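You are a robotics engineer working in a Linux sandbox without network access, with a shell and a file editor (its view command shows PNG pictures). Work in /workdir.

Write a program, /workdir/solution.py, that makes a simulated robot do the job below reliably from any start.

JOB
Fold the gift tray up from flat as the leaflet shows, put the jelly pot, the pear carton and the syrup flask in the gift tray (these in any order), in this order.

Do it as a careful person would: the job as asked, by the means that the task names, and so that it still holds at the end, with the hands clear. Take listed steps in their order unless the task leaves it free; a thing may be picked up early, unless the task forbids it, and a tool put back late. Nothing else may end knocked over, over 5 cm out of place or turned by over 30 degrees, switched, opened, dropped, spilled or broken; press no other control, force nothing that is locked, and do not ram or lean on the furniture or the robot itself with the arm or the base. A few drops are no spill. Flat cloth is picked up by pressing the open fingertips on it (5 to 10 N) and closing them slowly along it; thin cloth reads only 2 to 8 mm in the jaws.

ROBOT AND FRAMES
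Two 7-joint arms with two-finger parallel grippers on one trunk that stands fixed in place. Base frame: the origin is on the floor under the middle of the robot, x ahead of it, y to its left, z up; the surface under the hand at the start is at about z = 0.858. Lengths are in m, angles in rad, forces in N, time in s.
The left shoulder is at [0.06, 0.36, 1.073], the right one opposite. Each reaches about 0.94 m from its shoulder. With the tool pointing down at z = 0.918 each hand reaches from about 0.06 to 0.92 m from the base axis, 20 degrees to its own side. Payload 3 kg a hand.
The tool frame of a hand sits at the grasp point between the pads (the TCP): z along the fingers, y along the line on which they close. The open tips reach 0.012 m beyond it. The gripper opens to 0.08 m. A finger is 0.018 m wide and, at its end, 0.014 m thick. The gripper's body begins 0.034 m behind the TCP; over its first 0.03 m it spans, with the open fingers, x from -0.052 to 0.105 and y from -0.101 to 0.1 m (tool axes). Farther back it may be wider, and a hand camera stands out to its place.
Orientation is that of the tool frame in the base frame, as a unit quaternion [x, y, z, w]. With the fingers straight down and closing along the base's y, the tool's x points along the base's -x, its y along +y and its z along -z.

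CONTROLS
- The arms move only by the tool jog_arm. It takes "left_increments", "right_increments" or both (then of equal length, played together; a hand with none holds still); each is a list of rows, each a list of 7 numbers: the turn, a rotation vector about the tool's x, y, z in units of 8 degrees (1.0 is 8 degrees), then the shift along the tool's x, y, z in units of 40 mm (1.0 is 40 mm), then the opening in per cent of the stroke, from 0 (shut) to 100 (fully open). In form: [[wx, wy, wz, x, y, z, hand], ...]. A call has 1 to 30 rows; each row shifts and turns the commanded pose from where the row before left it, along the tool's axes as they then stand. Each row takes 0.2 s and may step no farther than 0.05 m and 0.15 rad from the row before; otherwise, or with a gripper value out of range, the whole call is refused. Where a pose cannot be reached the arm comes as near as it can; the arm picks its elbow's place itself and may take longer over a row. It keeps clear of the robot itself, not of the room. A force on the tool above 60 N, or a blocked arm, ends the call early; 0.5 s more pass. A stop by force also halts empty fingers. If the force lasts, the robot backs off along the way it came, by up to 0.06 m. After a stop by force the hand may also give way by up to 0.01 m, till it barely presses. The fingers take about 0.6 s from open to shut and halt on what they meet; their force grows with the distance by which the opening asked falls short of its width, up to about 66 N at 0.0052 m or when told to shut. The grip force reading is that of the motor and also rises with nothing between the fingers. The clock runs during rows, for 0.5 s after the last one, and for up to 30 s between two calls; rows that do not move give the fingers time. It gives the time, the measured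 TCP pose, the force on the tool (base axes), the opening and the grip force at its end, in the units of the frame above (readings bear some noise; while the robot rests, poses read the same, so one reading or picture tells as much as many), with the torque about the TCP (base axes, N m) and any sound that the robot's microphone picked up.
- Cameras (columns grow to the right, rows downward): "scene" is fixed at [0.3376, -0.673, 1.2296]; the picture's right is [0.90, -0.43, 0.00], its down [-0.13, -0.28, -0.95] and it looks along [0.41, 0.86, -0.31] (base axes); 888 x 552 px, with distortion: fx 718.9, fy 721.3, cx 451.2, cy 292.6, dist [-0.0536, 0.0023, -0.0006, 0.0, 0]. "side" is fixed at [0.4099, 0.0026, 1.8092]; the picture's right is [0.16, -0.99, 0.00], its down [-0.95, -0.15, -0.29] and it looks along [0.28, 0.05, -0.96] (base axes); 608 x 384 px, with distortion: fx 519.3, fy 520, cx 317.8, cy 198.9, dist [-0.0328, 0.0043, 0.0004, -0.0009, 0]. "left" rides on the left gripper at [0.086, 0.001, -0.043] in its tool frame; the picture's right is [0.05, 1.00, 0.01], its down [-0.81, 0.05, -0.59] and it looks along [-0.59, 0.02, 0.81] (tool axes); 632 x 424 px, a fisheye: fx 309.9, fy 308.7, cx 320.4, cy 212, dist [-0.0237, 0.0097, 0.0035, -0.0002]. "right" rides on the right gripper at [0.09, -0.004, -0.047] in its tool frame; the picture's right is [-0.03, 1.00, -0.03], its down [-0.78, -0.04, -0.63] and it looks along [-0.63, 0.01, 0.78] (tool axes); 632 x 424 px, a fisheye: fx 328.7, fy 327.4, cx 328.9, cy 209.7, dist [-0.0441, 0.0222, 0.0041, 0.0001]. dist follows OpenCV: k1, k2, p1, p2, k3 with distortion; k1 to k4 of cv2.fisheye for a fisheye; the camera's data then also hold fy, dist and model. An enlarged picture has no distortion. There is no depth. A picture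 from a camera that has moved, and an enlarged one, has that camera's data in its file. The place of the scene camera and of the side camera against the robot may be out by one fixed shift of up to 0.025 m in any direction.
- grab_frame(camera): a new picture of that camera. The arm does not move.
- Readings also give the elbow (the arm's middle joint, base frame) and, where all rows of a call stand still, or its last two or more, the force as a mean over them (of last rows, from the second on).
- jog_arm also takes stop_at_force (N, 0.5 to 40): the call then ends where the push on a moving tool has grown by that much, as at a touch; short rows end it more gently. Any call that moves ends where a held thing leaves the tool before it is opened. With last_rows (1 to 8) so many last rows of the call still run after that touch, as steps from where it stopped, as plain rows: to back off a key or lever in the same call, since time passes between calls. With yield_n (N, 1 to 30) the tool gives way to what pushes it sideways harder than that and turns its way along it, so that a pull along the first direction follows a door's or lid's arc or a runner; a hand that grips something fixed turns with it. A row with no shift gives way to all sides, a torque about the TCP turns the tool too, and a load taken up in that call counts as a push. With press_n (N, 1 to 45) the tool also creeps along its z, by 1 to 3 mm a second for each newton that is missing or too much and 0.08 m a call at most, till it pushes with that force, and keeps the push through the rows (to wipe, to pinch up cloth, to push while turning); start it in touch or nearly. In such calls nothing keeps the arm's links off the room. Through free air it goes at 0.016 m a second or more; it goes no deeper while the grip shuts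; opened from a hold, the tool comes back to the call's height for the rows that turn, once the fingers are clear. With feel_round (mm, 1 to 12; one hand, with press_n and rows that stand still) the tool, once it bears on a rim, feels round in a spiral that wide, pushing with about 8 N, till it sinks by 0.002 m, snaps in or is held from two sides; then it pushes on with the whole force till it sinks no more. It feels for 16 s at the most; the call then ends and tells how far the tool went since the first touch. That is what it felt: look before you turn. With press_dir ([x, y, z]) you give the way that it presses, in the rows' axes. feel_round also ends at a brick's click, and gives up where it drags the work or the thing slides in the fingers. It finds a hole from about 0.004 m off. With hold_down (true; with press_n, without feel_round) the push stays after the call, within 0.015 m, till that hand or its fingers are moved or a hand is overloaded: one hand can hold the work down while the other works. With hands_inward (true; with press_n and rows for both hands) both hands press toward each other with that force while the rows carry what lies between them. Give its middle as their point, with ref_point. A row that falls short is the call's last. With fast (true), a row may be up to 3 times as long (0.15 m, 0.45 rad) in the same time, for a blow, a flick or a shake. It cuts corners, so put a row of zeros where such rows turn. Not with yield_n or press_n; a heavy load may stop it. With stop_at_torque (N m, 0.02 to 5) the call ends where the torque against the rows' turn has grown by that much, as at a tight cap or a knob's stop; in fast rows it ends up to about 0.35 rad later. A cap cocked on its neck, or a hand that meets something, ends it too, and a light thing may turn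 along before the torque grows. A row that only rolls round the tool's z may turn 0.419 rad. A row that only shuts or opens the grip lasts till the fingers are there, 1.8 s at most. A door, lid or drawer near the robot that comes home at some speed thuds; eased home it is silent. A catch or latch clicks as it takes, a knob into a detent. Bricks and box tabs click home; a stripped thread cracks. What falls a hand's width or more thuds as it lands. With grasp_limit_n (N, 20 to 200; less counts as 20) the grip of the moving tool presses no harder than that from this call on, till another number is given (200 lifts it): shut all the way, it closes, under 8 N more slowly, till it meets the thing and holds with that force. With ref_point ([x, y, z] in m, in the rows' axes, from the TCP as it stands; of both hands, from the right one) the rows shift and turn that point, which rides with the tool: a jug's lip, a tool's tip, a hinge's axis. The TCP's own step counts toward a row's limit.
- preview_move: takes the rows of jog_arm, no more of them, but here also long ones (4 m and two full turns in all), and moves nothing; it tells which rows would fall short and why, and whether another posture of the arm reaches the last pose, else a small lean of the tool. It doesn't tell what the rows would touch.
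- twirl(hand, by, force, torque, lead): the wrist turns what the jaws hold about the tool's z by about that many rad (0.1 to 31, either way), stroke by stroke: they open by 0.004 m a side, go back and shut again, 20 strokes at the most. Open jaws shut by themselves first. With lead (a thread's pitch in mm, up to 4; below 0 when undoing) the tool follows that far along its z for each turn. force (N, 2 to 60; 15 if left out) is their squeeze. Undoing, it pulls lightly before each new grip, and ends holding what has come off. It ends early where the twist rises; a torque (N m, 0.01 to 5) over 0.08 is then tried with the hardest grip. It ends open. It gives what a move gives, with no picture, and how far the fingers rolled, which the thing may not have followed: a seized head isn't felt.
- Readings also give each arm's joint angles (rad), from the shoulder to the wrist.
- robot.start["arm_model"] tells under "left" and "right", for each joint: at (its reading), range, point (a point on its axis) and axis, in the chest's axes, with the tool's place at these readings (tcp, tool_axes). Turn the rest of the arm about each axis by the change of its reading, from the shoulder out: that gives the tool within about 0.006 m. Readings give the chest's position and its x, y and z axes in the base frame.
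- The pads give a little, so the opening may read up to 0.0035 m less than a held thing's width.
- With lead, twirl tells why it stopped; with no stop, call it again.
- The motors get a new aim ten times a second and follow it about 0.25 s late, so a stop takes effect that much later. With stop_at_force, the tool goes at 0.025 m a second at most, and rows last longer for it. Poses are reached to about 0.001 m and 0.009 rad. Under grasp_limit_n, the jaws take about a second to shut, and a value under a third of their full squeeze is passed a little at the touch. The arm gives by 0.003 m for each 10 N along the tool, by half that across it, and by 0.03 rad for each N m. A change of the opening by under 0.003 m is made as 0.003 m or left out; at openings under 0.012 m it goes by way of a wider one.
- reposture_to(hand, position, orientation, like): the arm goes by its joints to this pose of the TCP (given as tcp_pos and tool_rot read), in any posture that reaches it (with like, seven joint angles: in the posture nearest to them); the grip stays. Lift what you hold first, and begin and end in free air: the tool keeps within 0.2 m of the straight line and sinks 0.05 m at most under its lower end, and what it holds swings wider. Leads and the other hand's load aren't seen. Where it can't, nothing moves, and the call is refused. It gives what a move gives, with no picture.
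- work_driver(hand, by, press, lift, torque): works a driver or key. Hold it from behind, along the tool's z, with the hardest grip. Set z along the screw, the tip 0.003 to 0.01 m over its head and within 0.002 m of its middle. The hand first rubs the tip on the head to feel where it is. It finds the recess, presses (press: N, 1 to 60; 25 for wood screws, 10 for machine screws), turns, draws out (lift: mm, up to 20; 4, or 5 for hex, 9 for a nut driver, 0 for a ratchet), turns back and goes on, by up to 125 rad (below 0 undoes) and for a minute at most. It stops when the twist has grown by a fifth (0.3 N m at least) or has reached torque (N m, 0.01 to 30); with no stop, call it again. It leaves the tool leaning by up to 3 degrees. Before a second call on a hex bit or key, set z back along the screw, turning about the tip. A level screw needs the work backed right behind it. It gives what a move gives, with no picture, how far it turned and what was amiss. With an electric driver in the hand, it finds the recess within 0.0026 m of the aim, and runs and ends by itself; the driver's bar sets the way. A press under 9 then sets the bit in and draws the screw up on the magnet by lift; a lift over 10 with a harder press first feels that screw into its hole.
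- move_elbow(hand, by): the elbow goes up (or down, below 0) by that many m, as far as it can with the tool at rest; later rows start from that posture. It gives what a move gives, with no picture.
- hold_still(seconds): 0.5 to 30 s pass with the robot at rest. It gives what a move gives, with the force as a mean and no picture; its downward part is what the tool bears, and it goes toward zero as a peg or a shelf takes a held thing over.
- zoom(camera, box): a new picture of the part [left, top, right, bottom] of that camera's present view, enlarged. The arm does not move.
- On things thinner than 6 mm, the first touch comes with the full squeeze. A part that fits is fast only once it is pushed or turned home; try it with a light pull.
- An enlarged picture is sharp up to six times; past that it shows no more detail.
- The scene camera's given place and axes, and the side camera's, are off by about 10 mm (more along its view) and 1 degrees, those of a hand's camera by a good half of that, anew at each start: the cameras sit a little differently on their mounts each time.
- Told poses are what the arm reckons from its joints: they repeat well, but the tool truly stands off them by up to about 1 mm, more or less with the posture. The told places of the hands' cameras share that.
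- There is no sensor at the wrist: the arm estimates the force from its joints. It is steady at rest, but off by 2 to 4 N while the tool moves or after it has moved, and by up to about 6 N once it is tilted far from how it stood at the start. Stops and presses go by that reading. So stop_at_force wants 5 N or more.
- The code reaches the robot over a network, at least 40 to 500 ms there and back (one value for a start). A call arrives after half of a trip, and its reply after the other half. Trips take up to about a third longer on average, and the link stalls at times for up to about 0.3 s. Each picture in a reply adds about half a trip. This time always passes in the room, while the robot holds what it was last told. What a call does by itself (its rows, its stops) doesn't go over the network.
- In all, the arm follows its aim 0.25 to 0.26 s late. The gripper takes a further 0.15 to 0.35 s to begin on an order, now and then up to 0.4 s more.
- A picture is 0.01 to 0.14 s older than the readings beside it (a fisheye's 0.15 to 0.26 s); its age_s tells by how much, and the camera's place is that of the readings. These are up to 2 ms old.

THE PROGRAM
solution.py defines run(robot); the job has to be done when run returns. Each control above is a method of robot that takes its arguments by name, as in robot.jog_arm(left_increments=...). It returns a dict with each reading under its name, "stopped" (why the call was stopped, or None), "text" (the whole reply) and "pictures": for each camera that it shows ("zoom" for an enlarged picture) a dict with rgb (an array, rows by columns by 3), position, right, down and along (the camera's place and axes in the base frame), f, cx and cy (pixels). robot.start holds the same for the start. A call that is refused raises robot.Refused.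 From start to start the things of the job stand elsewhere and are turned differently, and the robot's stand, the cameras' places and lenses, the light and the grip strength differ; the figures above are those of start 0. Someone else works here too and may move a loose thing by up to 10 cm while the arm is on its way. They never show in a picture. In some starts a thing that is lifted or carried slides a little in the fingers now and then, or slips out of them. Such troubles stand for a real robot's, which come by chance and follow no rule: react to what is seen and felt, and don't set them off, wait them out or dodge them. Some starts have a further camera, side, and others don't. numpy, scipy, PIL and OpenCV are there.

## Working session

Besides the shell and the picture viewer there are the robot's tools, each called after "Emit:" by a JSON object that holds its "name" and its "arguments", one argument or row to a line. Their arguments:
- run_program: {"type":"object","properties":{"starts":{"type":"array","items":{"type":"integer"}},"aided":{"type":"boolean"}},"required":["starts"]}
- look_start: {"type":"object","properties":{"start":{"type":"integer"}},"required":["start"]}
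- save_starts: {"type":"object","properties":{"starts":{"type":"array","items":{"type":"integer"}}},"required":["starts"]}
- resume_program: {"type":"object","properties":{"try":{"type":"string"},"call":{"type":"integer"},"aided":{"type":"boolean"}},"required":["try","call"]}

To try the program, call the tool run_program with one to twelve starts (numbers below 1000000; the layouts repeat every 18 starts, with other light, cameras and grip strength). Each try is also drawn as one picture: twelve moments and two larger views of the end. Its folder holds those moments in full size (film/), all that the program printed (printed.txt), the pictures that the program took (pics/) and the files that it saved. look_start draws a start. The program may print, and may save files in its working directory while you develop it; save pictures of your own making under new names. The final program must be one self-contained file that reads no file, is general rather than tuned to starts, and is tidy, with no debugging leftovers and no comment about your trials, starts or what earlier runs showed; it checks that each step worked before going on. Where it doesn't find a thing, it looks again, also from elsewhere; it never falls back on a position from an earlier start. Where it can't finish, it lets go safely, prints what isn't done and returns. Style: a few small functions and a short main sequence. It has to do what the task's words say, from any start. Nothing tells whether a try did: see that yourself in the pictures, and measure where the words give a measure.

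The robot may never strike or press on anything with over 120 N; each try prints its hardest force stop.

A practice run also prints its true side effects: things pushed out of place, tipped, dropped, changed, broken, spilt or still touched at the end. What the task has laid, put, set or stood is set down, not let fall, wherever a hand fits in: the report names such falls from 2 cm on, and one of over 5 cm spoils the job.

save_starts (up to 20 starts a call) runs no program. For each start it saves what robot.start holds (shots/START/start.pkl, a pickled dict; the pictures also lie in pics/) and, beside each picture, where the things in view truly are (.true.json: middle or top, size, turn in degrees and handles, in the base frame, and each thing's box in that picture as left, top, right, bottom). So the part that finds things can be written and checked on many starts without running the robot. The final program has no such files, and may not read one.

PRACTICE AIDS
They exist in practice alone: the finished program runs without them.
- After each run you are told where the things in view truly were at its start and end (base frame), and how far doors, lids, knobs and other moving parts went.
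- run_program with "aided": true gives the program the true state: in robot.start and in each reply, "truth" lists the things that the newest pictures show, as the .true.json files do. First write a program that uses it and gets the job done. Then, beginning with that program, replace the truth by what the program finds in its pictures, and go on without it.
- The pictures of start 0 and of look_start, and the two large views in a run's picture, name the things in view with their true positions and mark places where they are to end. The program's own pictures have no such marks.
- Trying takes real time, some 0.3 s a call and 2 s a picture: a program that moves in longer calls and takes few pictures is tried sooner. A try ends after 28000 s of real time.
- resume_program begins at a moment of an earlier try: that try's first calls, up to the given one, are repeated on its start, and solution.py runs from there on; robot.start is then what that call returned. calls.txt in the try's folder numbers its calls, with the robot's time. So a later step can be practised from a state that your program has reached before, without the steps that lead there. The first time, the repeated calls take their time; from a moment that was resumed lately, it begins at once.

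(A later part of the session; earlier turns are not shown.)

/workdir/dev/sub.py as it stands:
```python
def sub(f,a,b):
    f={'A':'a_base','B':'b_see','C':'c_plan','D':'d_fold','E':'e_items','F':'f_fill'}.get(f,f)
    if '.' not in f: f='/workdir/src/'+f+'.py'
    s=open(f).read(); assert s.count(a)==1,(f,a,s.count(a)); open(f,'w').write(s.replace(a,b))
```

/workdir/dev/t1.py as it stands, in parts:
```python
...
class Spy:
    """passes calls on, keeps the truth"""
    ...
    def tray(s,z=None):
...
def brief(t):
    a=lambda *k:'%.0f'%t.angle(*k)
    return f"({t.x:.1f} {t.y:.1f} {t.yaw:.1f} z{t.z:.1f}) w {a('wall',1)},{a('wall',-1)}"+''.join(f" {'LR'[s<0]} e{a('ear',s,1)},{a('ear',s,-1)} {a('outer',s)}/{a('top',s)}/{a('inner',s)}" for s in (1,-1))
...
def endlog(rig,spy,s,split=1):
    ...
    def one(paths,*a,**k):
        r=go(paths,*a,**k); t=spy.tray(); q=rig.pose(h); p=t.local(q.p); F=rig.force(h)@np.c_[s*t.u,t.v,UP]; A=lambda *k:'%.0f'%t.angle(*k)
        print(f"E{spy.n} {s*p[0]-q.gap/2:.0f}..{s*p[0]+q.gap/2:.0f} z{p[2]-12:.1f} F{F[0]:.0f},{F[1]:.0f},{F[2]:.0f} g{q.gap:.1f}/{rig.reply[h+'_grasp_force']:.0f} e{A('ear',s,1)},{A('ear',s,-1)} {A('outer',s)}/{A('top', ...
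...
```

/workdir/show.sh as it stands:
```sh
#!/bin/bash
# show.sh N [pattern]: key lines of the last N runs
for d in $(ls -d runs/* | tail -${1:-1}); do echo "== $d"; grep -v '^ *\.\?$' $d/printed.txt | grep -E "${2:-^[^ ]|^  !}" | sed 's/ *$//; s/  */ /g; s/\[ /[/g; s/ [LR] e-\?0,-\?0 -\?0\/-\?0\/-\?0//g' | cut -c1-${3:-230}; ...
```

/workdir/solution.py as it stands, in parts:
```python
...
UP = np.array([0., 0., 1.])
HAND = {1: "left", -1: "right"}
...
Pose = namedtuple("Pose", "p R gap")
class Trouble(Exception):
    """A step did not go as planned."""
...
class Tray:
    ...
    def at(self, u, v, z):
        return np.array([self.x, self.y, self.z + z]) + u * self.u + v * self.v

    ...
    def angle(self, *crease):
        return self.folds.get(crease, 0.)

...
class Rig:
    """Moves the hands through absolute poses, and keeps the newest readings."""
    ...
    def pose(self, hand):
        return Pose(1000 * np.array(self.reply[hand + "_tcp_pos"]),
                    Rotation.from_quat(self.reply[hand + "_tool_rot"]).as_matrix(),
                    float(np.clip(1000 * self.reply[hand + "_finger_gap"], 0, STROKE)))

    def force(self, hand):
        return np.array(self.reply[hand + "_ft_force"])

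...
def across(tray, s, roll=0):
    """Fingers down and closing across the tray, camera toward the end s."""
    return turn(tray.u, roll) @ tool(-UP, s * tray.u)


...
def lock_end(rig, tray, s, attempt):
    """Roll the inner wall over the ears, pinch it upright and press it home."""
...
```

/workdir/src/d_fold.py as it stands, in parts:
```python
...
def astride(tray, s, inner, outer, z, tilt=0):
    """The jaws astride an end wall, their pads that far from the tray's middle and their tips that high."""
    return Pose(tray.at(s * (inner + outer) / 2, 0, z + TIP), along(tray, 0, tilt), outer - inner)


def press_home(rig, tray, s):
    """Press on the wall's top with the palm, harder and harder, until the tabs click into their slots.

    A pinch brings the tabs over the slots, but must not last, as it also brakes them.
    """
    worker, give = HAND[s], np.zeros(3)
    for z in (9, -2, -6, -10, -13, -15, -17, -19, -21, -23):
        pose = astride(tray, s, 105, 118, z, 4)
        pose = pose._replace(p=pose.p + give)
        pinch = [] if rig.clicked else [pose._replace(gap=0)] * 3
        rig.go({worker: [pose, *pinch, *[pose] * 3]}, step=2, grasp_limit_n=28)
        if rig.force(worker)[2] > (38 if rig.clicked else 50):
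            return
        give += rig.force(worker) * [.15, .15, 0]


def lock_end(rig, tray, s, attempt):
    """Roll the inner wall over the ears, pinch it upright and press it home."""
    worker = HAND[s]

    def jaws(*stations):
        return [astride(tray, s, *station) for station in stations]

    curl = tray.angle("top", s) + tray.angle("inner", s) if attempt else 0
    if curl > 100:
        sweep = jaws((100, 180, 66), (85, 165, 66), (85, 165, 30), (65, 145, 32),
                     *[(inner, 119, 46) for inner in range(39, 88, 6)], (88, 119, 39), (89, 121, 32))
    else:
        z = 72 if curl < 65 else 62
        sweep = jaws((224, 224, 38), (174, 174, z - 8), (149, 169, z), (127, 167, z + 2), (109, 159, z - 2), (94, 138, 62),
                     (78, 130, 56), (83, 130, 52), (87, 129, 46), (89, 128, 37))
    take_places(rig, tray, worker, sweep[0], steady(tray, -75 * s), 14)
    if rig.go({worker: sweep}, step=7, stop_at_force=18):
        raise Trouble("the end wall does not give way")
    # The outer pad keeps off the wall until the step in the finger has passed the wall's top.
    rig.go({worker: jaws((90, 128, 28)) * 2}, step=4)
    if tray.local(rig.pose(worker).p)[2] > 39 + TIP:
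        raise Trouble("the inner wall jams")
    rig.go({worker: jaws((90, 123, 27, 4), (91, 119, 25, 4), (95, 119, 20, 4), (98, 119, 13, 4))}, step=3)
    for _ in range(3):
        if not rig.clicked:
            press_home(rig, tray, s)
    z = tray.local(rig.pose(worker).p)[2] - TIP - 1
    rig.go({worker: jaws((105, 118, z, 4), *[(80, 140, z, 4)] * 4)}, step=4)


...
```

Emit:
{"name": "run_program", "arguments": {
  "starts": [4,1,2,3],
  "aided": true
}}

```text
start 4: the program ran to its end; ended at 499 s after 183 calls; force stops 1, the hardest at 69 N; side effects: none; picture: runs/086_start4/film.png
truly, at the start (base frame, m): gift tray middle [0.735, 0.206, 0.857], turned 65.0 degrees; jelly pot middle [0.551, -0.071, 0.899], turned -104.0 degrees; gift tray inside top [0.732, 0.208, 0.859], turned 65.0 degrees; pear carton middle [0.633, -0.087, 0.912], turned -139.0 degrees; syrup flask middle [0.704, -0.12, 0.931], turned -46.0 degrees; hazelnut cup middle [0.58, -0.33, 0.893], turned -176.0 degrees; gift tray right board middle [0.627, -0.096, 0.862], turned -106.0 degrees; gift tray back wall middle [0.653, 0.244, 0.857], turned to 0.0 degrees (shut 90.0, open 0.0); gift tray right back ear middle [0.713, 0.37, 0.857], turned to 0.0 degrees (shut 90.0, open 0.0); juice glass middle [0.744, 0.541, 0.898], turned 78.0 degrees; gift tray right outer wall middle [0.794, 0.331, 0.857], turned to 0.0 degrees (shut 90.0, open 0.0); gift tray right wall top middle [0.805, 0.355, 0.857], turned to 0.0 degrees (shut 90.0, open 0.0); gift tray left back ear middle [0.596, 0.118, 0.857], turned to 0.0 degrees (shut 90.0, open 0.0); gift tray right inner wall middle [0.816, 0.38, 0.857], turned to 0.0 degrees (shut 90.0, open 0.0); oat cup middle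 [0.598, -0.469, 0.893], turned -160.0 degrees; gift tray left inner wall middle [0.654, 0.032, 0.857], turned to 0.0 degrees (shut 90.0, open 0.0)
truly, at the end (base frame, m): gift tray middle [0.508, 0.185, 0.857], turned 74.0 degrees; jelly pot middle [0.551, -0.071, 0.899], turned -104.0 degrees; gift tray inside top [0.504, 0.186, 0.859], turned 74.0 degrees; pear carton middle [0.633, -0.087, 0.912], turned -139.0 degrees; syrup flask middle [0.704, -0.12, 0.931], turned -46.0 degrees; gift tray right wall top middle [0.539, 0.291, 0.905], turned to 89.6 degrees (shut 90.0, open 0.0); gift tray back wall middle [0.444, 0.203, 0.881], turned to 89.4 degrees (shut 90.0, open 0.0); gift tray left wall top middle [0.477, 0.079, 0.905], turned to 87.2 degrees (shut 90.0, open 0.0); gift tray right inner wall middle [0.538, 0.287, 0.882], turned to 89.6 degrees (shut 90.0, open 0.0); gift tray right back ear middle [0.503, 0.301, 0.88], turned to 89.6 degrees (shut 90.0, open 0.0); gift tray right outer wall middle [0.54, 0.294, 0.881], turned to 89.4 degrees (shut 90.0, open 0.0); gift tray front wall middle [0.572, 0.166, 0.881], turned to 89.4 degrees (shut 90.0, open 0.0); gift tray right board middle [0.627, -0.096, 0.862], turned -106.0 degrees; gift tray right front ear middle [0.574, 0.28, 0.88], turned to 89.6 degrees (shut 90.0, open 0.0); gift tray left inner wall middle [0.478, 0.083, 0.882], turned to 91.9 degrees (shut 90.0, open 0.0); gift tray left back ear middle [0.441, 0.089, 0.88], turned to 89.6 degrees (shut 90.0, open 0.0)
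truly, parts that move: gift tray back wall turns from 90 (shut) to 0 (open) degrees: 0 at the start, -0.1 to 161.6 on the way, 89.4 at the end; gift tray right back ear turns from 90 (shut) to 0 (open) degrees: 0 at the start, -78.9 to 168.6 on the way, 89.6 at the end; gift tray right outer wall turns from 90 (shut) to 0 (open) degrees: 0 at the start, -0.1 to 90.6 on the way, 89.4 at the end; gift tray right wall top turns from 90 (shut) to 0 (open) degrees: 0 at the start, 0 to 90.4 on the way, 89.6 at the end; gift tray left back ear turns from 90 (shut) to 0 (open) degrees: 0 at the start, -78.9 to 157.5 on the way, 89.6 at the end; gift tray right inner wall turns from 90 (shut) to 0 (open) degrees: 0 at the start, 0 to 131.7 on the way, 89.6 at the end; gift tray left inner wall turns from 90 (shut) to 0 (open) degrees: 0 at the start, 0 to 137.5 on the way, 91.9 at the end; gift tray left wall top turns from 90 (shut) to 0 (open) degrees: 0 at the start, 0 to 88.8 on the way, 87.2 at the end
                                                                                                                                                                                                                                                                                                                                                                                                                                                                                                                                                                                                                                                                                                                                                                                                                                                                                                                                                                                                                                                                                                                                                                                                                                                                                                                                                                                                                                        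                                                                                                                                                                                                                                                                                                                                                                                                                                                                                                                                                                                                                                                                                                                                                                                                                                                                                                                                                                                                                                                                                                                                                          .

start 1: the program ran to its end; ended at 423 s after 165 calls; force stops 0; side effects: none; picture: runs/086_start1/film.png
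truly, at the start (base frame, m): gift tray middle [0.554, 0.249, 0.868], turned -74.0 degrees; jelly pot middle [0.554, -0.076, 0.908], turned -97.0 degrees; gift tray inside top [0.558, 0.25, 0.87], turned -74.0 degrees; pear carton middle [0.638, -0.026, 0.921], turned -173.0 degrees; syrup flask middle [0.729, 0.008, 0.944], turned 94.0 degrees; gift tray left front ear middle [0.43, 0.358, 0.868], turned to 0.0 degrees (shut 90.0, open 0.0); gift tray left wall top middle [0.509, 0.407, 0.868], turned to 0.0 degrees (shut 90.0, open 0.0); gift tray left inner wall middle [0.502, 0.433, 0.868], turned to 0.0 degrees (shut 90.0, open 0.0); gift tray left outer wall middle [0.516, 0.381, 0.868], turned to 0.0 degrees (shut 90.0, open 0.0); juice glass middle [0.487, 0.592, 0.909], turned 101.0 degrees; gift tray left back ear middle [0.602, 0.407, 0.868], turned to 0.0 degrees (shut 90.0, open 0.0); gift tray front wall middle [0.467, 0.224, 0.868], turned to 0.0 degrees (shut 90.0, open 0.0); gift tray right board middle [0.642, -0.034, 0.873], turned -70.0 degrees; gift tray right inner wall middle [0.607, 0.064, 0.868], turned to 0.0 degrees (shut 90.0, open 0.0); gift tray back wall middle [0.641, 0.274, 0.868], turned to 0.0 degrees (shut 90.0, open 0.0); hazelnut cup middle [0.612, -0.24, 0.904], turned -112.0 degrees
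truly, at the end (base frame, m): gift tray middle [0.501, 0.182, 0.868], turned -99.0 degrees; jelly pot middle [0.554, -0.076, 0.908], turned -97.0 degrees; gift tray inside top [0.505, 0.182, 0.87], turned -99.0 degrees; pear carton middle [0.638, -0.026, 0.921], turned -173.0 degrees; syrup flask middle [0.729, 0.008, 0.944], turned 94.0 degrees; gift tray left wall top middle [0.519, 0.291, 0.917], turned to 86.4 degrees (shut 90.0, open 0.0); gift tray front wall middle [0.436, 0.193, 0.892], turned to 89.3 degrees (shut 90.0, open 0.0); gift tray right wall top middle [0.484, 0.073, 0.917], turned to 87.3 degrees (shut 90.0, open 0.0); gift tray left inner wall middle [0.519, 0.287, 0.893], turned to 92.7 degrees (shut 90.0, open 0.0); gift tray left front ear middle [0.482, 0.297, 0.891], turned to 89.6 degrees (shut 90.0, open 0.0); gift tray left outer wall middle [0.52, 0.294, 0.892], turned to 89.4 degrees (shut 90.0, open 0.0); gift tray right board middle [0.642, -0.034, 0.873], turned -70.0 degrees; gift tray back wall middle [0.567, 0.171, 0.892], turned to 89.3 degrees (shut 90.0, open 0.0); gift tray left back ear middle [0.556, 0.285, 0.891], turned to 89.6 degrees (shut 90.0, open 0.0); gift tray right inner wall middle [0.484, 0.077, 0.893], turned to 91.9 degrees (shut 90.0, open 0.0); gift tray right front ear middle [0.447, 0.079, 0.891], turned to 89.6 degrees (shut 90.0, open 0.0)
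truly, parts that move: gift tray left front ear turns from 90 (shut) to 0 (open) degrees: 0 at the start, -78.9 to 156.2 on the way, 89.6 at the end; gift tray left wall top turns from 90 (shut) to 0 (open) degrees: 0 at the start, 0 to 89 on the way, 86.4 at the end; gift tray left inner wall turns from 90 (shut) to 0 (open) degrees: 0 at the start, 0 to 128.7 on the way, 92.7 at the end; gift tray left outer wall turns from 90 (shut) to 0 (open) degrees: 0 at the start, -0.1 to 90.6 on the way, 89.4 at the end; gift tray left back ear turns from 90 (shut) to 0 (open) degrees: 0 at the start, -73.8 to 154.9 on the way, 89.6 at the end; gift tray front wall turns from 90 (shut) to 0 (open) degrees: 0 at the start, -0.1 to 161.5 on the way, 89.3 at the end; gift tray right inner wall turns from 90 (shut) to 0 (open) degrees: 0 at the start, 0 to 137.8 on the way, 91.9 at the end; gift tray back wall turns from 90 (shut) to 0 (open) degrees: 0 at the start, -0.1 to 159.5 on the way, 89.3 at the end
                                                                                                                                                                                                                                                                                                                                                                                                                                                                                                                                                                                                                                                                                                                                                                                                                                                                                                                                                                                                                                                                                                                                                                                                                                                                                                                                                                                                                                           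                                                                                                                                                                                                                                                                                                                                                                                                                                                                                                                                                                                                                                                                                                                                                                                                                                                                                                                                                                                                                                                                                                                                                       .

start 2: the program ran to its end; ended at 446 s after 167 calls; force stops 0; side effects: none; picture: runs/086_start2/film.png
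truly, at the start (base frame, m): gift tray middle [0.557, 0.203, 0.857], turned 92.0 degrees; jelly pot middle [0.495, -0.166, 0.898], turned 3.0 degrees; gift tray inside top [0.553, 0.203, 0.858], turned 92.0 degrees; pear carton middle [0.581, -0.178, 0.91], turned -6.0 degrees; syrup flask middle [0.669, -0.157, 0.932], turned 120.0 degrees; hazelnut cup middle [0.581, -0.334, 0.893], turned -138.0 degrees; gift tray right board middle [0.575, -0.169, 0.861], turned -91.0 degrees; muesli bowl middle [0.787, -0.409, 0.883], turned 51.0 degrees; oat cup middle [0.555, -0.445, 0.893], turned -84.0 degrees; gift tray right back ear middle [0.464, 0.339, 0.857], turned to 0.0 degrees (shut 90.0, open 0.0); gift tray back wall middle [0.467, 0.2, 0.857], turned to 0.0 degrees (shut 90.0, open 0.0); gift tray leaflet middle [0.876, -0.017, 0.988], turned -98.0 degrees; gift tray right outer wall middle [0.553, 0.34, 0.857], turned to 0.0 degrees (shut 90.0, open 0.0); gift tray left inner wall middle [0.563, 0.011, 0.857], turned to 0.0 degrees (shut 90.0, open 0.0); gift tray right wall top middle [0.552, 0.368, 0.857], turned to 0.0 degrees (shut 90.0, open 0.0); gift tray right inner wall middle [0.551, 0.395, 0.857], turned to 0.0 degrees (shut 90.0, open 0.0)
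truly, at the end (base frame, m): gift tray middle [0.515, 0.205, 0.857], turned 91.0 degrees; jelly pot middle [0.495, -0.166, 0.898], turned 3.0 degrees; gift tray inside top [0.511, 0.205, 0.858], turned 91.0 degrees; pear carton middle [0.581, -0.178, 0.91], turned -6.0 degrees; syrup flask middle [0.669, -0.157, 0.932], turned 120.0 degrees; gift tray right inner wall middle [0.513, 0.328, 0.907], turned to 73.0 degrees (shut 90.0, open 0.0); gift tray right wall top middle [0.513, 0.351, 0.896], turned to 40.8 degrees (shut 90.0, open 0.0); gift tray left back ear middle [0.478, 0.09, 0.882], turned to 80.3 degrees (shut 90.0, open 0.0); gift tray left front ear middle [0.557, 0.09, 0.882], turned to 78.2 degrees (shut 90.0, open 0.0); gift tray right back ear middle [0.474, 0.318, 0.882], turned to 83.0 degrees (shut 90.0, open 0.0); gift tray right front ear middle [0.553, 0.319, 0.882], turned to 83.0 degrees (shut 90.0, open 0.0); gift tray right outer wall middle [0.513, 0.335, 0.875], turned to 47.9 degrees (shut 90.0, open 0.0); gift tray left outer wall middle [0.518, 0.068, 0.857], turned to 0.9 degrees (shut 90.0, open 0.0); gift tray left wall top middle [0.518, 0.04, 0.857], turned to 0.1 degrees (shut 90.0, open 0.0); gift tray left inner wall middle [0.519, 0.013, 0.858], turned to 0.0 degrees (shut 90.0, open 0.0); gift tray back wall middle [0.447, 0.204, 0.881], turned to 85.5 degrees (shut 90.0, open 0.0)
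truly, parts that move: gift tray right back ear turns from 90 (shut) to 0 (open) degrees: 0 at the start, -78.9 to 157.8 on the way, 83 at the end; gift tray back wall turns from 90 (shut) to 0 (open) degrees: 0 at the start, -0.1 to 161.5 on the way, 85.5 at the end; gift tray right outer wall turns from 90 (shut) to 0 (open) degrees: 0 at the start, -0.1 to 90.6 on the way, 47.9 at the end; gift tray left inner wall turns from 90 (shut) to 0 (open) degrees: 0 at the start, 0 to 0 on the way, 0 at the end; gift tray right wall top turns from 90 (shut) to 0 (open) degrees: 0 at the start, 0 to 71.1 on the way, 40.8 at the end; gift tray right inner wall turns from 90 (shut) to 0 (open) degrees: 0 at the start, 0 to 130.8 on the way, 73 at the end; gift tray left back ear turns from 90 (shut) to 0 (open) degrees: 0 at the start, -78.9 to 157.1 on the way, 80.3 at the end; gift tray left wall top turns from 90 (shut) to 0 (open) degrees: 0 at the start, 0 to 0.1 on the way, 0.1 at the end
                                                                                                                                                                                                                                                                                                                                                                                                                                                                                                                                                                                                                                                                                                                                                                                                                                                                                                                                                                                                                                                                                                                                                                                                                                                                                                                                                                                                                                                     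                                                                                                                                                                                                                                                                                                                                                                                                                                                                                                                                                                                                                                                                                                                                                                                                                                                                                                                                                                                                                                                                                                                                             .

start 3: the program ran to its end; ended at 421 s after 166 calls; force stops 0; side effects: none; picture: runs/086_start3/film.png
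truly, at the start (base frame, m): gift tray middle [0.634, 0.166, 0.858], turned -80.0 degrees; jelly pot middle [0.628, -0.174, 0.901], turned 179.0 degrees; gift tray inside top [0.638, 0.167, 0.859], turned -80.0 degrees; pear carton middle [0.712, -0.12, 0.908], turned 148.0 degrees; syrup flask middle [0.775, -0.095, 0.931], turned 19.0 degrees; gift tray left front ear middle [0.523, 0.289, 0.858], turned to 0.0 degrees (shut 90.0, open 0.0); gift tray right board middle [0.707, -0.125, 0.862], turned -63.0 degrees; gift tray left outer wall middle [0.611, 0.302, 0.858], turned to 0.0 degrees (shut 90.0, open 0.0); gift tray front wall middle [0.544, 0.151, 0.858], turned to 0.0 degrees (shut 90.0, open 0.0); gift tray left wall top middle [0.606, 0.329, 0.858], turned to 0.0 degrees (shut 90.0, open 0.0); gift tray left inner wall middle [0.602, 0.355, 0.858], turned to 0.0 degrees (shut 90.0, open 0.0); hazelnut cup middle [0.757, -0.289, 0.894], turned -94.0 degrees; gift tray right inner wall middle [0.666, -0.023, 0.858], turned to 0.0 degrees (shut 90.0, open 0.0); gift tray right wall top middle [0.661, 0.004, 0.858], turned to 0.0 degrees (shut 90.0, open 0.0); gift tray left back ear middle [0.699, 0.319, 0.858], turned to 0.0 degrees (shut 90.0, open 0.0); gift tray right front ear middle [0.569, 0.014, 0.858], turned to 0.0 degrees (shut 90.0, open 0.0)
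truly, at the end (base frame, m): gift tray middle [0.537, 0.187, 0.858], turned -101.0 degrees; jelly pot middle [0.628, -0.174, 0.901], turned 179.0 degrees; gift tray inside top [0.541, 0.186, 0.859], turned -101.0 degrees; pear carton middle [0.712, -0.12, 0.908], turned 148.0 degrees; syrup flask middle [0.775, -0.095, 0.931], turned 19.0 degrees; gift tray left wall top middle [0.558, 0.295, 0.906], turned to 88.8 degrees (shut 90.0, open 0.0); gift tray front wall middle [0.471, 0.2, 0.882], turned to 89.4 degrees (shut 90.0, open 0.0); gift tray left inner wall middle [0.557, 0.291, 0.882], turned to 90.4 degrees (shut 90.0, open 0.0); gift tray right wall top middle [0.516, 0.079, 0.906], turned to 88.2 degrees (shut 90.0, open 0.0); gift tray left front ear middle [0.521, 0.302, 0.881], turned to 89.6 degrees (shut 90.0, open 0.0); gift tray left outer wall middle [0.559, 0.298, 0.882], turned to 89.4 degrees (shut 90.0, open 0.0); gift tray back wall middle [0.602, 0.174, 0.882], turned to 89.4 degrees (shut 90.0, open 0.0); gift tray right board middle [0.707, -0.125, 0.862], turned -63.0 degrees; gift tray left back ear middle [0.595, 0.288, 0.881], turned to 89.6 degrees (shut 90.0, open 0.0); gift tray right inner wall middle [0.516, 0.082, 0.883], turned to 90.9 degrees (shut 90.0, open 0.0); gift tray right front ear middle [0.479, 0.086, 0.881], turned to 89.6 degrees (shut 90.0, open 0.0)
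truly, parts that move: gift tray left front ear turns from 90 (shut) to 0 (open) degrees: 0 at the start, -78.7 to 157.8 on the way, 89.6 at the end; gift tray left outer wall turns from 90 (shut) to 0 (open) degrees: 0 at the start, 0 to 90.5 on the way, 89.4 at the end; gift tray front wall turns from 90 (shut) to 0 (open) degrees: 0 at the start, -0.1 to 161.1 on the way, 89.4 at the end; gift tray left wall top turns from 90 (shut) to 0 (open) degrees: 0 at the start, -1.3 to 90.3 on the way, 88.8 at the end; gift tray left inner wall turns from 90 (shut) to 0 (open) degrees: 0 at the start, 0 to 131 on the way, 90.4 at the end; gift tray right inner wall turns from 90 (shut) to 0 (open) degrees: 0 at the start, 0 to 129.6 on the way, 90.9 at the end; gift tray right wall top turns from 90 (shut) to 0 (open) degrees: 0 at the start, 0 to 89.4 on the way, 88.2 at the end; gift tray left back ear turns from 90 (shut) to 0 (open) degrees: 0 at the start, -75.3 to 157.8 on the way, 89.6 at the end
                                                                                                                                                                                                                                                                                                                                                                                                                                                                                                                                                                                                                                                                                                                                                                                                                                                                                                                                                                                                                                                                                                                                                                                                                                                                                                                                                                                                                                          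                                                                                                                                                                                                                                                                                                                                                                                                                                                                                                                                                                                                                                                                                                                                                                                                                                                                                                                                                                                                                                                                                                                                                        .
```

```bash
cd /workdir && ./show.sh 4 '^[^ ]|^  !' 135 | grep -vE 'find|slid|calib|crease_wall err|fold_wall err|fold_ears err'
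```

```text
== runs/086_start1
10 place (500.0 290.0 -10.0 z860.0) w 0,0
101 raise_end err [0.4 0.4 0. ] c0.49 (514.0 293.0 -9.1 z866.5) w 81,82 L e80,80 33/1/37 R e82,80 0/0/-0
 ! 110 heard: click, click
115 lock_end err [0.5 -0.1 -0. ] c0.49 (515.0 295.0 -8.8 z866.5) w 88,88 L e90,90 89/88/91 R e82,80 0/-0/-0
125 raise_end err [0.3 -0.3 -0.1] c0.42 (516.6 295.0 -8.8 z866.5) w 88,87 L e90,90 89/88/91 R e82,81 31/1/37
 ! 145 heard: click, click
155 lock_end err [0.5 -0.6 -0.1] c0.43 (517.8 292.8 -8.9 z866.5) w 88,89 L e90,90 89/88/91 R e90,90 89/87/92
FOLDED 155
 ! 164 left hand out of reach, approached as far as the arm can: row 5 (row 5: joint 2, 7 at its end (1 is at the shoulder); short by 0
The tray is folded, but not filled: a pose is out of reach.
== runs/086_start2
10 place (490.0 210.0 0.0 z860.0) w 0,0
101 raise_end err [-0.1 -0.8 -0.1] c0.54 (507.0 212.2 0.7 z855.5) w 83,83 L e79,81 32/1/36 R e78,80 0/0/-0
124 lock_end err [-0.1 -0.9 -0.2] c0.47 (509.8 208.8 0.7 z855.5) w 85,85 L e83,83 52/40/73 R e78,80 1/0/0
lock_end broke off: the end wall does not give way
132 lock_end err [-0.1 -0.6 -0.1] c0.43 (511.2 208.0 1.0 z855.5) w 85,85 L e82,82 47/41/73 R e78,80 1/0/0
157 lock_end err [-0. -0.7 -0.1] c0.48 (513.6 205.6 0.8 z855.5) w 85,85 L e83,83 52/40/73 R e78,80 1/0/0
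lock_end broke off: the end wall does not give way
165 lock_end err [0.3 -0.5 -0. ] c0.41 (515.4 205.0 0.8 z855.5) w 86,86 L e83,83 48/41/73 R e78,80 1/0/0
The tray is neither fully folded nor filled: an end wall does not lock.
== runs/086_start3
10 place (490.0 190.0 -10.0 z860.0) w 0,0
103 raise_end err [0.9 -0.7 -0.1] c0.52 (522.8 187.6 -10.1 z856.5) w 85,86 L e81,81 0/-0/6 R e78,81 0/0/-0
113 raise_end err [0.7 -0.8 -0.1] c0.50 (525.6 189.2 -10.6 z856.5) w 85,85 L e81,81 43/2/26 R e78,81 0/0/-0
 ! 124 heard: click, click
131 lock_end err [1.3 -0.8 -0.3] c0.51 (528.8 191.0 -11.0 z856.5) w 88,88 L e90,90 89/89/90 R e78,81 0/0/-0
141 raise_end err [2.2 -0.8 -0.3] c0.40 (533.2 189.8 -10.9 z856.5) w 88,88 L e90,90 89/89/90 R e84,84 41/2/25
 ! 150 heard: click, click
160 lock_end err [2.2 -2. -0.1] c0.42 (535.4 187.8 -11.1 z856.5) w 88,89 L e90,90 89/89/90 R e90,90 89/88/91
FOLDED 160
 ! 165 left hand out of reach, approached as far as the arm can: row 4 (row 4: joint 2, 7 at its end (1 is at the shoulder); short by 0
The tray is folded, but not filled: a pose is out of reach.
== runs/086_start4
10 place (500.0 310.0 -10.0 z860.0) w 0,0
112 raise_end err [0.3 0.2 -0. ] c0.52 (533.0 300.0 -15.9 z855.5) w 84,86 L e82,87 35/1/36 R e80,81 0/-0/0
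 ! 127 heard: click, click | stopped in row 8 (left hand): the force on the tool passed its limit at 69 N (the readings are from after 
lock_end broke off: stopped in row 8 (left hand): the force on the tool passed its limit at 69 N (the readings are from after the stop)
132 lock_end err [-0.1 -0.3 -0.1] c0.50 (536.8 302.0 -15.8 z855.5) w 88,88 L e90,90 89/90/89 R e80,81 0/-0/0
142 raise_end err [0.6 0.1 -0. ] c0.48 (538.6 301.2 -15.9 z855.5) w 88,88 L e90,90 89/90/89 R e82,82 32/2/36
 ! 161 heard: click, click
173 lock_end err [0.7 0.4 -0.1] c0.43 (540.0 299.0 -16.2 z855.5) w 89,89 L e90,90 89/90/89 R e90,90 89/87/92
FOLDED 173
 ! 182 left hand out of reach, approached as far as the arm can: row 5 (row 5: joint 2, 7 at its end (1 is at the shoulder); short by 0
The tray is folded, but not filled: a pose is out of reach.
```

```bash
cd /workdir && grep -A1 -E '^(101|124) ' runs/086_start2/printed.txt | cut -c1-120; grep -E '^   \. 1[0-3]' runs/086_start2/printed.txt | cut -c1-150; cat > dev/t3.py <<'EOF'
def run(robot):
    spy=Spy(robot); rig=Rig(spy); spy.grab_frame(camera='left'); spy.grab_frame(camera='right'); t=spy.tray(); t.z+=.6; t.y-=.8
    def look():
        rig.look({"left": (t.at(140, 0, 170), across(t, 1)),"right": (t.at(-140, 0, 170), across(t, -1))}); r=spy.tray(t.z); print(brief(r)); return r
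    try:
        print(brief(t)); ph=press_home
        def once(rig,t,s):
            go=endlog(rig,spy,s,1); ph(rig,t,s); raise Trouble('end')
        globals()['press_home']=once
        lock_end(rig,t,1,0)
    except Trouble as e: print('TROUBLE',e)
    finally: print(' '*3000+'.')
EOF
sed -i "s/A=lambda \*k:'%.0f'%t.angle(\*k)\$/A=lambda *k:'%.1f'%t.angle(*k)/" dev/t1.py
cat src/*.py dev/t1.py dev/t3.py > solution.py
```

```text
101 raise_end err [-0.1 -0.8 -0.1] c0.54 (507.0 212.2 0.7 z855.5) w 83,83 L e79,81 32/1/36 R e78,80 0/0/-0
        read (506.9 211.4 0.6 z855.4) w 82,83 L e78,80 25/5/47 R e78,80 0/0/0
--
124 lock_end err [-0.1 -0.9 -0.2] c0.47 (509.8 208.8 0.7 z855.5) w 85,85 L e83,83 52/40/73 R e78,80 1/0/0
        read (509.7 207.9 0.5 z855.4) w 84,84 L e78,80 61/9/82 R e78,80 0/0/0
   . 12 stopped in row 9 (left hand): the force on the tool changed by as much as was asked; the commanded pose now lies on the row's line, as far alo
   . 111 stopped in row 10 (left hand): the held thing left the tool; the commanded pose is now the measured one
   . 127 stopped in row 25 (left hand): the force on the tool changed by as much as was asked; the commanded pose now lies on the row's line, as far a
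```

Emit:
{"name": "resume_program", "arguments": {
  "try": "086_start2",
  "call": 101,
  "aided": true
}}

```text
start 2: the program ran to its end; ended at 281 s after 23 calls; force stops 0; side effects: gift tray is still touched; gift tray right side is still touched; gift tray right roll is still touched; picture: runs/087_start2/film.png
truly, at the start (base frame, m): gift tray middle [0.557, 0.203, 0.857], turned 92.0 degrees; jelly pot middle [0.495, -0.166, 0.898], turned 3.0 degrees; gift tray inside top [0.553, 0.203, 0.858], turned 92.0 degrees; pear carton middle [0.581, -0.178, 0.91], turned -6.0 degrees; syrup flask middle [0.669, -0.157, 0.932], turned 120.0 degrees; hazelnut cup middle [0.581, -0.334, 0.893], turned -138.0 degrees; gift tray right board middle [0.575, -0.169, 0.861], turned -91.0 degrees; muesli bowl middle [0.787, -0.409, 0.883], turned 51.0 degrees; oat cup middle [0.555, -0.445, 0.893], turned -84.0 degrees; gift tray right back ear middle [0.464, 0.339, 0.857], turned to 0.0 degrees (shut 90.0, open 0.0); gift tray back wall middle [0.467, 0.2, 0.857], turned to 0.0 degrees (shut 90.0, open 0.0); gift tray leaflet middle [0.876, -0.017, 0.988], turned -98.0 degrees; gift tray right outer wall middle [0.553, 0.34, 0.857], turned to 0.0 degrees (shut 90.0, open 0.0); gift tray left inner wall middle [0.563, 0.011, 0.857], turned to 0.0 degrees (shut 90.0, open 0.0); gift tray right wall top middle [0.552, 0.368, 0.857], turned to 0.0 degrees (shut 90.0, open 0.0); gift tray right inner wall middle [0.551, 0.395, 0.857], turned to 0.0 degrees (shut 90.0, open 0.0)
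truly, at the end (base frame, m): gift tray middle [0.509, 0.215, 0.857], turned 91.0 degrees; jelly pot middle [0.495, -0.166, 0.898], turned 3.0 degrees; gift tray inside top [0.505, 0.215, 0.858], turned 91.0 degrees; pear carton middle [0.581, -0.178, 0.91], turned -6.0 degrees; syrup flask middle [0.669, -0.157, 0.932], turned 120.0 degrees; gift tray right outer wall middle [0.507, 0.328, 0.881], turned to 90.6 degrees (shut 90.0, open 0.0); gift tray right inner wall middle [0.507, 0.32, 0.883], turned to 108.3 degrees (shut 90.0, open 0.0); gift tray right wall top middle [0.507, 0.324, 0.906], turned to 69.0 degrees (shut 90.0, open 0.0); gift tray right front ear middle [0.547, 0.325, 0.882], turned to 90.7 degrees (shut 90.0, open 0.0); gift tray right back ear middle [0.468, 0.324, 0.882], turned to 90.7 degrees (shut 90.0, open 0.0); gift tray left back ear middle [0.47, 0.099, 0.882], turned to 80.5 degrees (shut 90.0, open 0.0); gift tray back wall middle [0.44, 0.214, 0.881], turned to 84.4 degrees (shut 90.0, open 0.0); gift tray left outer wall middle [0.51, 0.077, 0.857], turned to 0.1 degrees (shut 90.0, open 0.0); gift tray left wall top middle [0.511, 0.05, 0.857], turned to -0.0 degrees (shut 90.0, open 0.0); gift tray left front ear middle [0.55, 0.099, 0.882], turned to 78.4 degrees (shut 90.0, open 0.0); gift tray front wall middle [0.578, 0.215, 0.881], turned to 84.3 degrees (shut 90.0, open 0.0)
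truly, parts that move: gift tray right back ear turns from 90 (shut) to 0 (open) degrees: 0 at the start, -78.9 to 157.8 on the way, 90.7 at the end; gift tray back wall turns from 90 (shut) to 0 (open) degrees: 0 at the start, -0.1 to 161.5 on the way, 84.4 at the end; gift tray right outer wall turns from 90 (shut) to 0 (open) degrees: 0 at the start, -0.1 to 90.6 on the way, 90.6 at the end; gift tray left inner wall turns from 90 (shut) to 0 (open) degrees: 0 at the start, 0 to 0 on the way, -0 at the end; gift tray right wall top turns from 90 (shut) to 0 (open) degrees: 0 at the start, 0 to 71.3 on the way, 69 at the end; gift tray right inner wall turns from 90 (shut) to 0 (open) degrees: 0 at the start, 0 to 130.2 on the way, 108.3 at the end; gift tray left back ear turns from 90 (shut) to 0 (open) degrees: 0 at the start, -78.9 to 157.1 on the way, 80.5 at the end; gift tray left wall top turns from 90 (shut) to 0 (open) degrees: 0 at the start, 0 to 0 on the way, -0 at the end
                                                                                                                                                                                                                                                                                                                                                                                                                                                                                                                                                                                                                                                                                                                                                                                                                                                                                                                                                                                                                                                                                                                                                                                                                                                                                                                                                                                                                                                    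                                                                                                                                                                                                                                                                                                                                                                                                                                                                                                                                                                                                                                                                                                                                                                                                                                                                                                                                                                                                                                                                                                                                              .
```

```bash
cd /workdir && ./show.sh 1 '^[^ ]|^  [ !]' 105 | sed 's/ H\[[^]]*\]//'
```

```text
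== runs/087_start2
(507.0 211.2 0.7 z856.1) w 0,83 L e79,81 32/1/36 R e78,80 0/0/-0
 . 8 stopped in row 3 (left hand): the held thing left the tool; the commanded pose is now the measured o
E9 101..114 z10.5 F1,4,3 g13.2/3 e89.9,89.9 90.5/50.6/122.5 tilt[-0.1 -3.5] yaw0.4
E10 105..114 z10.5 F5,3,4 g9.0/27 e90.0,90.0 90.6/57.5/121.8 tilt[0.3 -3.7] yaw0.0
E11 102..115 z10.6 F-2,2,1 g13.2/1 e89.9,89.9 90.5/52.1/122.3 tilt[0.3 -3.7] yaw0.0
E12 100..115 z7.2 F3,-8,28 g14.7/6 e89.5,89.5 89.3/71.3/102.2 tilt[0.3 -2.7] yaw0.2
E13 100..115 z7.1 F4,-8,28 g14.1/22 e89.5,89.5 89.3/71.2/102.6 tilt[0.5 -2.7] yaw0.3
E14 103..116 z8.1 F-1,-1,1 g13.5/0 e89.6,89.6 90.0/63.8/113.3 tilt[0.5 -2.6] yaw0.2
E15 102..115 z7.0 F5,-11,36 g13.2/0 e90.2,90.2 90.6/68.9/107.3 tilt[-0.7 -2. ] yaw0.1
E16 104..115 z7.1 F8,-9,40 g10.8/26 e89.6,89.6 89.7/70.2/107.3 tilt[-0.3 -1.9] yaw0.0
E17 103..116 z7.6 F-1,0,1 g13.5/1 e89.6,89.6 89.8/65.9/110.7 tilt[-0.1 -1.6] yaw0.1
E18 101..115 z7.0 F7,-12,49 g13.5/1 e91.0,91.0 90.6/69.0/107.6 tilt[-1.1 -1.6] yaw0.0
E19 103..114 z6.7 F10,-15,50 g11.1/28 e89.6,89.6 89.7/70.3/106.6 tilt[-0.7 -1.3] yaw0.0
E20 101..115 z6.9 F7,-12,49 g13.2/1 e90.9,90.9 90.6/69.0/108.0 tilt[-1. -1.2] yaw-0.1
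E21 102..115 z6.8 F5,-8,56 g13.2/1 e90.4,90.4 90.5/69.2/107.9 tilt[-0.9 -1. ] yaw-0.1
E22 104..114 z6.8 F7,-10,55 g10.8/23 e89.6,89.6 89.7/70.4/106.9 tilt[-0.6 -1. ] yaw0.0
E23 102..115 z7.0 F5,-7,56 g12.9/0 e90.7,90.7 90.6/69.0/108.3 tilt[-0.7 -1.2] yaw0.0
TROUBLE end
```

```bash
cd /workdir && python3 - <<'EOF'
exec(open('/workdir/dev/sub.py').read())
s=open('src/d_fold.py').read()
a=s.index('def press_home'); b=s.index('def lock_end')
s=s[:a]+'''def press_home(rig, tray, s, pinch):
    """Press on the wall's top with the palm, harder and harder, until the tabs click into their slots.

    Meanwhile the jaws keep the tabs over the slots. They pinch lightly, since they also brake the wall.
    """
    worker, give = HAND[s], np.zeros(3)
    rest = astride(tray, s, 105, 118, 7, 4)
    rig.go({worker: [rest] * 3 + [rest._replace(gap=0)] * 3 + [rest._replace(gap=pinch)] * 3}, step=3, grasp_limit_n=28)
    for depth in (6, 11, 15, 18, *range(20, 33, 2)):
        rig.go({worker: [Pose(rest.p + give - depth * UP, rest.R, rest.gap if rig.clicked else pinch)]}, step=2)
        if rig.force(worker)[2] > (40 if rig.pose(worker).gap > 12 else 50):
            return
        give += rig.force(worker) * [.15, .15, 0]


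'''+s[b:]
open('src/d_fold.py','w').write(s)
sub('D','''    for _ in range(3):
        if not rig.clicked:
            press_home(rig, tray, s)''','''    for pinch in (8.5, 9.3, 7.5, 8.5, 6):
        if not rig.clicked:
            press_home(rig, tray, s, pinch)''')
sub('dev/t3.py','''        def once(rig,t,s):
            go=endlog(rig,spy,s,1); ph(rig,t,s); raise Trouble('end')''','''        def once(rig,t,s,p):
            go=endlog(rig,spy,s,0); ph(rig,t,s,p); rig.go=go
            if p==7.5: raise Trouble('end')''')
sub('dev/t3.py','lock_end(rig,t,1,0)','lock_end(rig,t,1 if t.angle("outer",1)<80 else -1,0); look()')
EOF
cat src/*.py dev/t1.py dev/t3.py > solution.py; grep -nE 'raise_end|lock_end' runs/06[0-9]_start0/printed.txt | cut -c1-150 | head; head -3 runs/070_start0/printed.txt | cut -c1-150; grep -c . runs/070_start0/calls.txt; grep -E '^E' runs/070_start0/printed.txt | tail -1
```

```text
runs/064_start0/printed.txt:27:lock_end broke off: stopped in row 6 (left hand): the force on the tool passed its limit at 63 N (the readings are from
E3 189..189 z79.7 F-1,-1,-0 g0.0/50 e82,82 51/28/70
E4 188..188 z58.9 F-0,-0,3 g0.0/50 e82,82 50/28/70
E5 187..187 z59.1 F0,0,3 g0.0/50 e82,82 50/28/70
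181
E57 69..149 z9.7 F1,4,7 g79.9/0 e90,90 89/56/72
```

Emit:
{"name": "resume_program", "arguments": {
  "try": "086_start2",
  "call": 101,
  "aided": true
}}

```text
start 2: the program ran to its end; ended at 271 s after 18 calls; force stops 0; side effects: none; picture: runs/088_start2/film.png
truly, at the start (base frame, m): gift tray middle [0.557, 0.203, 0.857], turned 92.0 degrees; jelly pot middle [0.495, -0.166, 0.898], turned 3.0 degrees; gift tray inside top [0.553, 0.203, 0.858], turned 92.0 degrees; pear carton middle [0.581, -0.178, 0.91], turned -6.0 degrees; syrup flask middle [0.669, -0.157, 0.932], turned 120.0 degrees; hazelnut cup middle [0.581, -0.334, 0.893], turned -138.0 degrees; gift tray right board middle [0.575, -0.169, 0.861], turned -91.0 degrees; muesli bowl middle [0.787, -0.409, 0.883], turned 51.0 degrees; oat cup middle [0.555, -0.445, 0.893], turned -84.0 degrees; gift tray right back ear middle [0.464, 0.339, 0.857], turned to 0.0 degrees (shut 90.0, open 0.0); gift tray back wall middle [0.467, 0.2, 0.857], turned to 0.0 degrees (shut 90.0, open 0.0); gift tray leaflet middle [0.876, -0.017, 0.988], turned -98.0 degrees; gift tray right outer wall middle [0.553, 0.34, 0.857], turned to 0.0 degrees (shut 90.0, open 0.0); gift tray left inner wall middle [0.563, 0.011, 0.857], turned to 0.0 degrees (shut 90.0, open 0.0); gift tray right wall top middle [0.552, 0.368, 0.857], turned to 0.0 degrees (shut 90.0, open 0.0); gift tray right inner wall middle [0.551, 0.395, 0.857], turned to 0.0 degrees (shut 90.0, open 0.0)
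truly, at the end (base frame, m): gift tray middle [0.509, 0.215, 0.857], turned 91.0 degrees; jelly pot middle [0.495, -0.166, 0.898], turned 3.0 degrees; gift tray inside top [0.505, 0.215, 0.858], turned 91.0 degrees; pear carton middle [0.581, -0.178, 0.91], turned -6.0 degrees; syrup flask middle [0.669, -0.157, 0.932], turned 120.0 degrees; gift tray right wall top middle [0.507, 0.325, 0.905], turned to 89.0 degrees (shut 90.0, open 0.0); gift tray right outer wall middle [0.507, 0.329, 0.881], turned to 89.4 degrees (shut 90.0, open 0.0); gift tray right inner wall middle [0.507, 0.322, 0.881], turned to 90.1 degrees (shut 90.0, open 0.0); gift tray left front ear middle [0.549, 0.1, 0.881], turned to 78.4 degrees (shut 90.0, open 0.0); gift tray left back ear middle [0.472, 0.1, 0.881], turned to 80.5 degrees (shut 90.0, open 0.0); gift tray right back ear middle [0.469, 0.325, 0.881], turned to 89.5 degrees (shut 90.0, open 0.0); gift tray right front ear middle [0.545, 0.326, 0.881], turned to 89.5 degrees (shut 90.0, open 0.0); gift tray left outer wall middle [0.511, 0.078, 0.857], turned to 0.1 degrees (shut 90.0, open 0.0); gift tray left wall top middle [0.511, 0.05, 0.857], turned to -0.0 degrees (shut 90.0, open 0.0); gift tray left inner wall middle [0.512, 0.023, 0.857], turned to -0.0 degrees (shut 90.0, open 0.0); gift tray back wall middle [0.441, 0.214, 0.881], turned to 88.0 degrees (shut 90.0, open 0.0)
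truly, parts that move: gift tray right back ear turns from 90 (shut) to 0 (open) degrees: 0 at the start, 0 to 90 on the way, 89.5 at the end; gift tray back wall turns from 90 (shut) to 0 (open) degrees: 0 at the start, 0 to 88 on the way, 88 at the end; gift tray right outer wall turns from 90 (shut) to 0 (open) degrees: 0 at the start, 0 to 90.5 on the way, 89.4 at the end; gift tray left inner wall turns from 90 (shut) to 0 (open) degrees: 0 at the start, 0 to 0 on the way, -0 at the end; gift tray right wall top turns from 90 (shut) to 0 (open) degrees: 0 at the start, 0 to 90.5 on the way, 89 at the end; gift tray right inner wall turns from 90 (shut) to 0 (open) degrees: 0 at the start, 0 to 129.4 on the way, 90.1 at the end; gift tray right front ear turns from 90 (shut) to 0 (open) degrees: 78.9 at the start, 78.9 to 90 on the way, 89.5 at the end; gift tray left back ear turns from 90 (shut) to 0 (open) degrees: 80.5 at the start, 80.5 to 80.5 on the way, 80.5 at the end
                                                                                                                                                                                                                                                                                                                                                                                                                                                                                                                                                                                                                                                                                                                                                                                                                                                                                                                                                                                                                                                                                                                                                                                                                                                                                                                                                                                                                                                           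                                                                                                                                                                                                                                                                                                                                                                                                                                                                                                                                                                                                                                                                                                                                                                                                                                                                                                                                                                                                                                                                                                                                       .
```

```bash
cd /workdir && ./show.sh 1 '^[^ ]|^  [ !]' 105 | sed 's/ H\[[^]]*\]//'
```

```text
== runs/088_start2
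(507.0 211.2 0.7 z856.1) w 0,83 L e79,81 32/1/36 R e78,80 0/0/-0
 . 7 stopped in row 7 (left hand): the held thing left the tool; the commanded pose is now the measured o
E9 104..115 z9.6 F5,3,6 g10.2/8 e90.0,90.0 90.5/56.2/121.1 tilt[0.1 -4. ] yaw-0.1
E10 105..114 z8.5 F6,-3,23 g9.9/7 e90.0,90.0 90.5/58.9/119.3 tilt[0.3 -3.8] yaw0.0
 ! 11 heard: click, click
E11 104..115 z6.2 F6,-5,32 g10.5/9 e89.5,89.5 89.5/80.7/98.7 tilt[0.5 -3. ] yaw0.3
E12 102..115 z4.9 F1,-3,36 g13.5/0 e89.8,89.8 90.3/90.5/90.1 tilt[-0.1 -2.2] yaw0.4
E13 101..115 z4.8 F1,-3,45 g13.5/0 e90.0,90.0 90.5/90.5/90.1 tilt[-0.1 -1.9] yaw0.4
(508.6 215.0 0.8 z856.1) w 88,88 L e90,90 89/89/90 R e78,80 0/-0/-0
```

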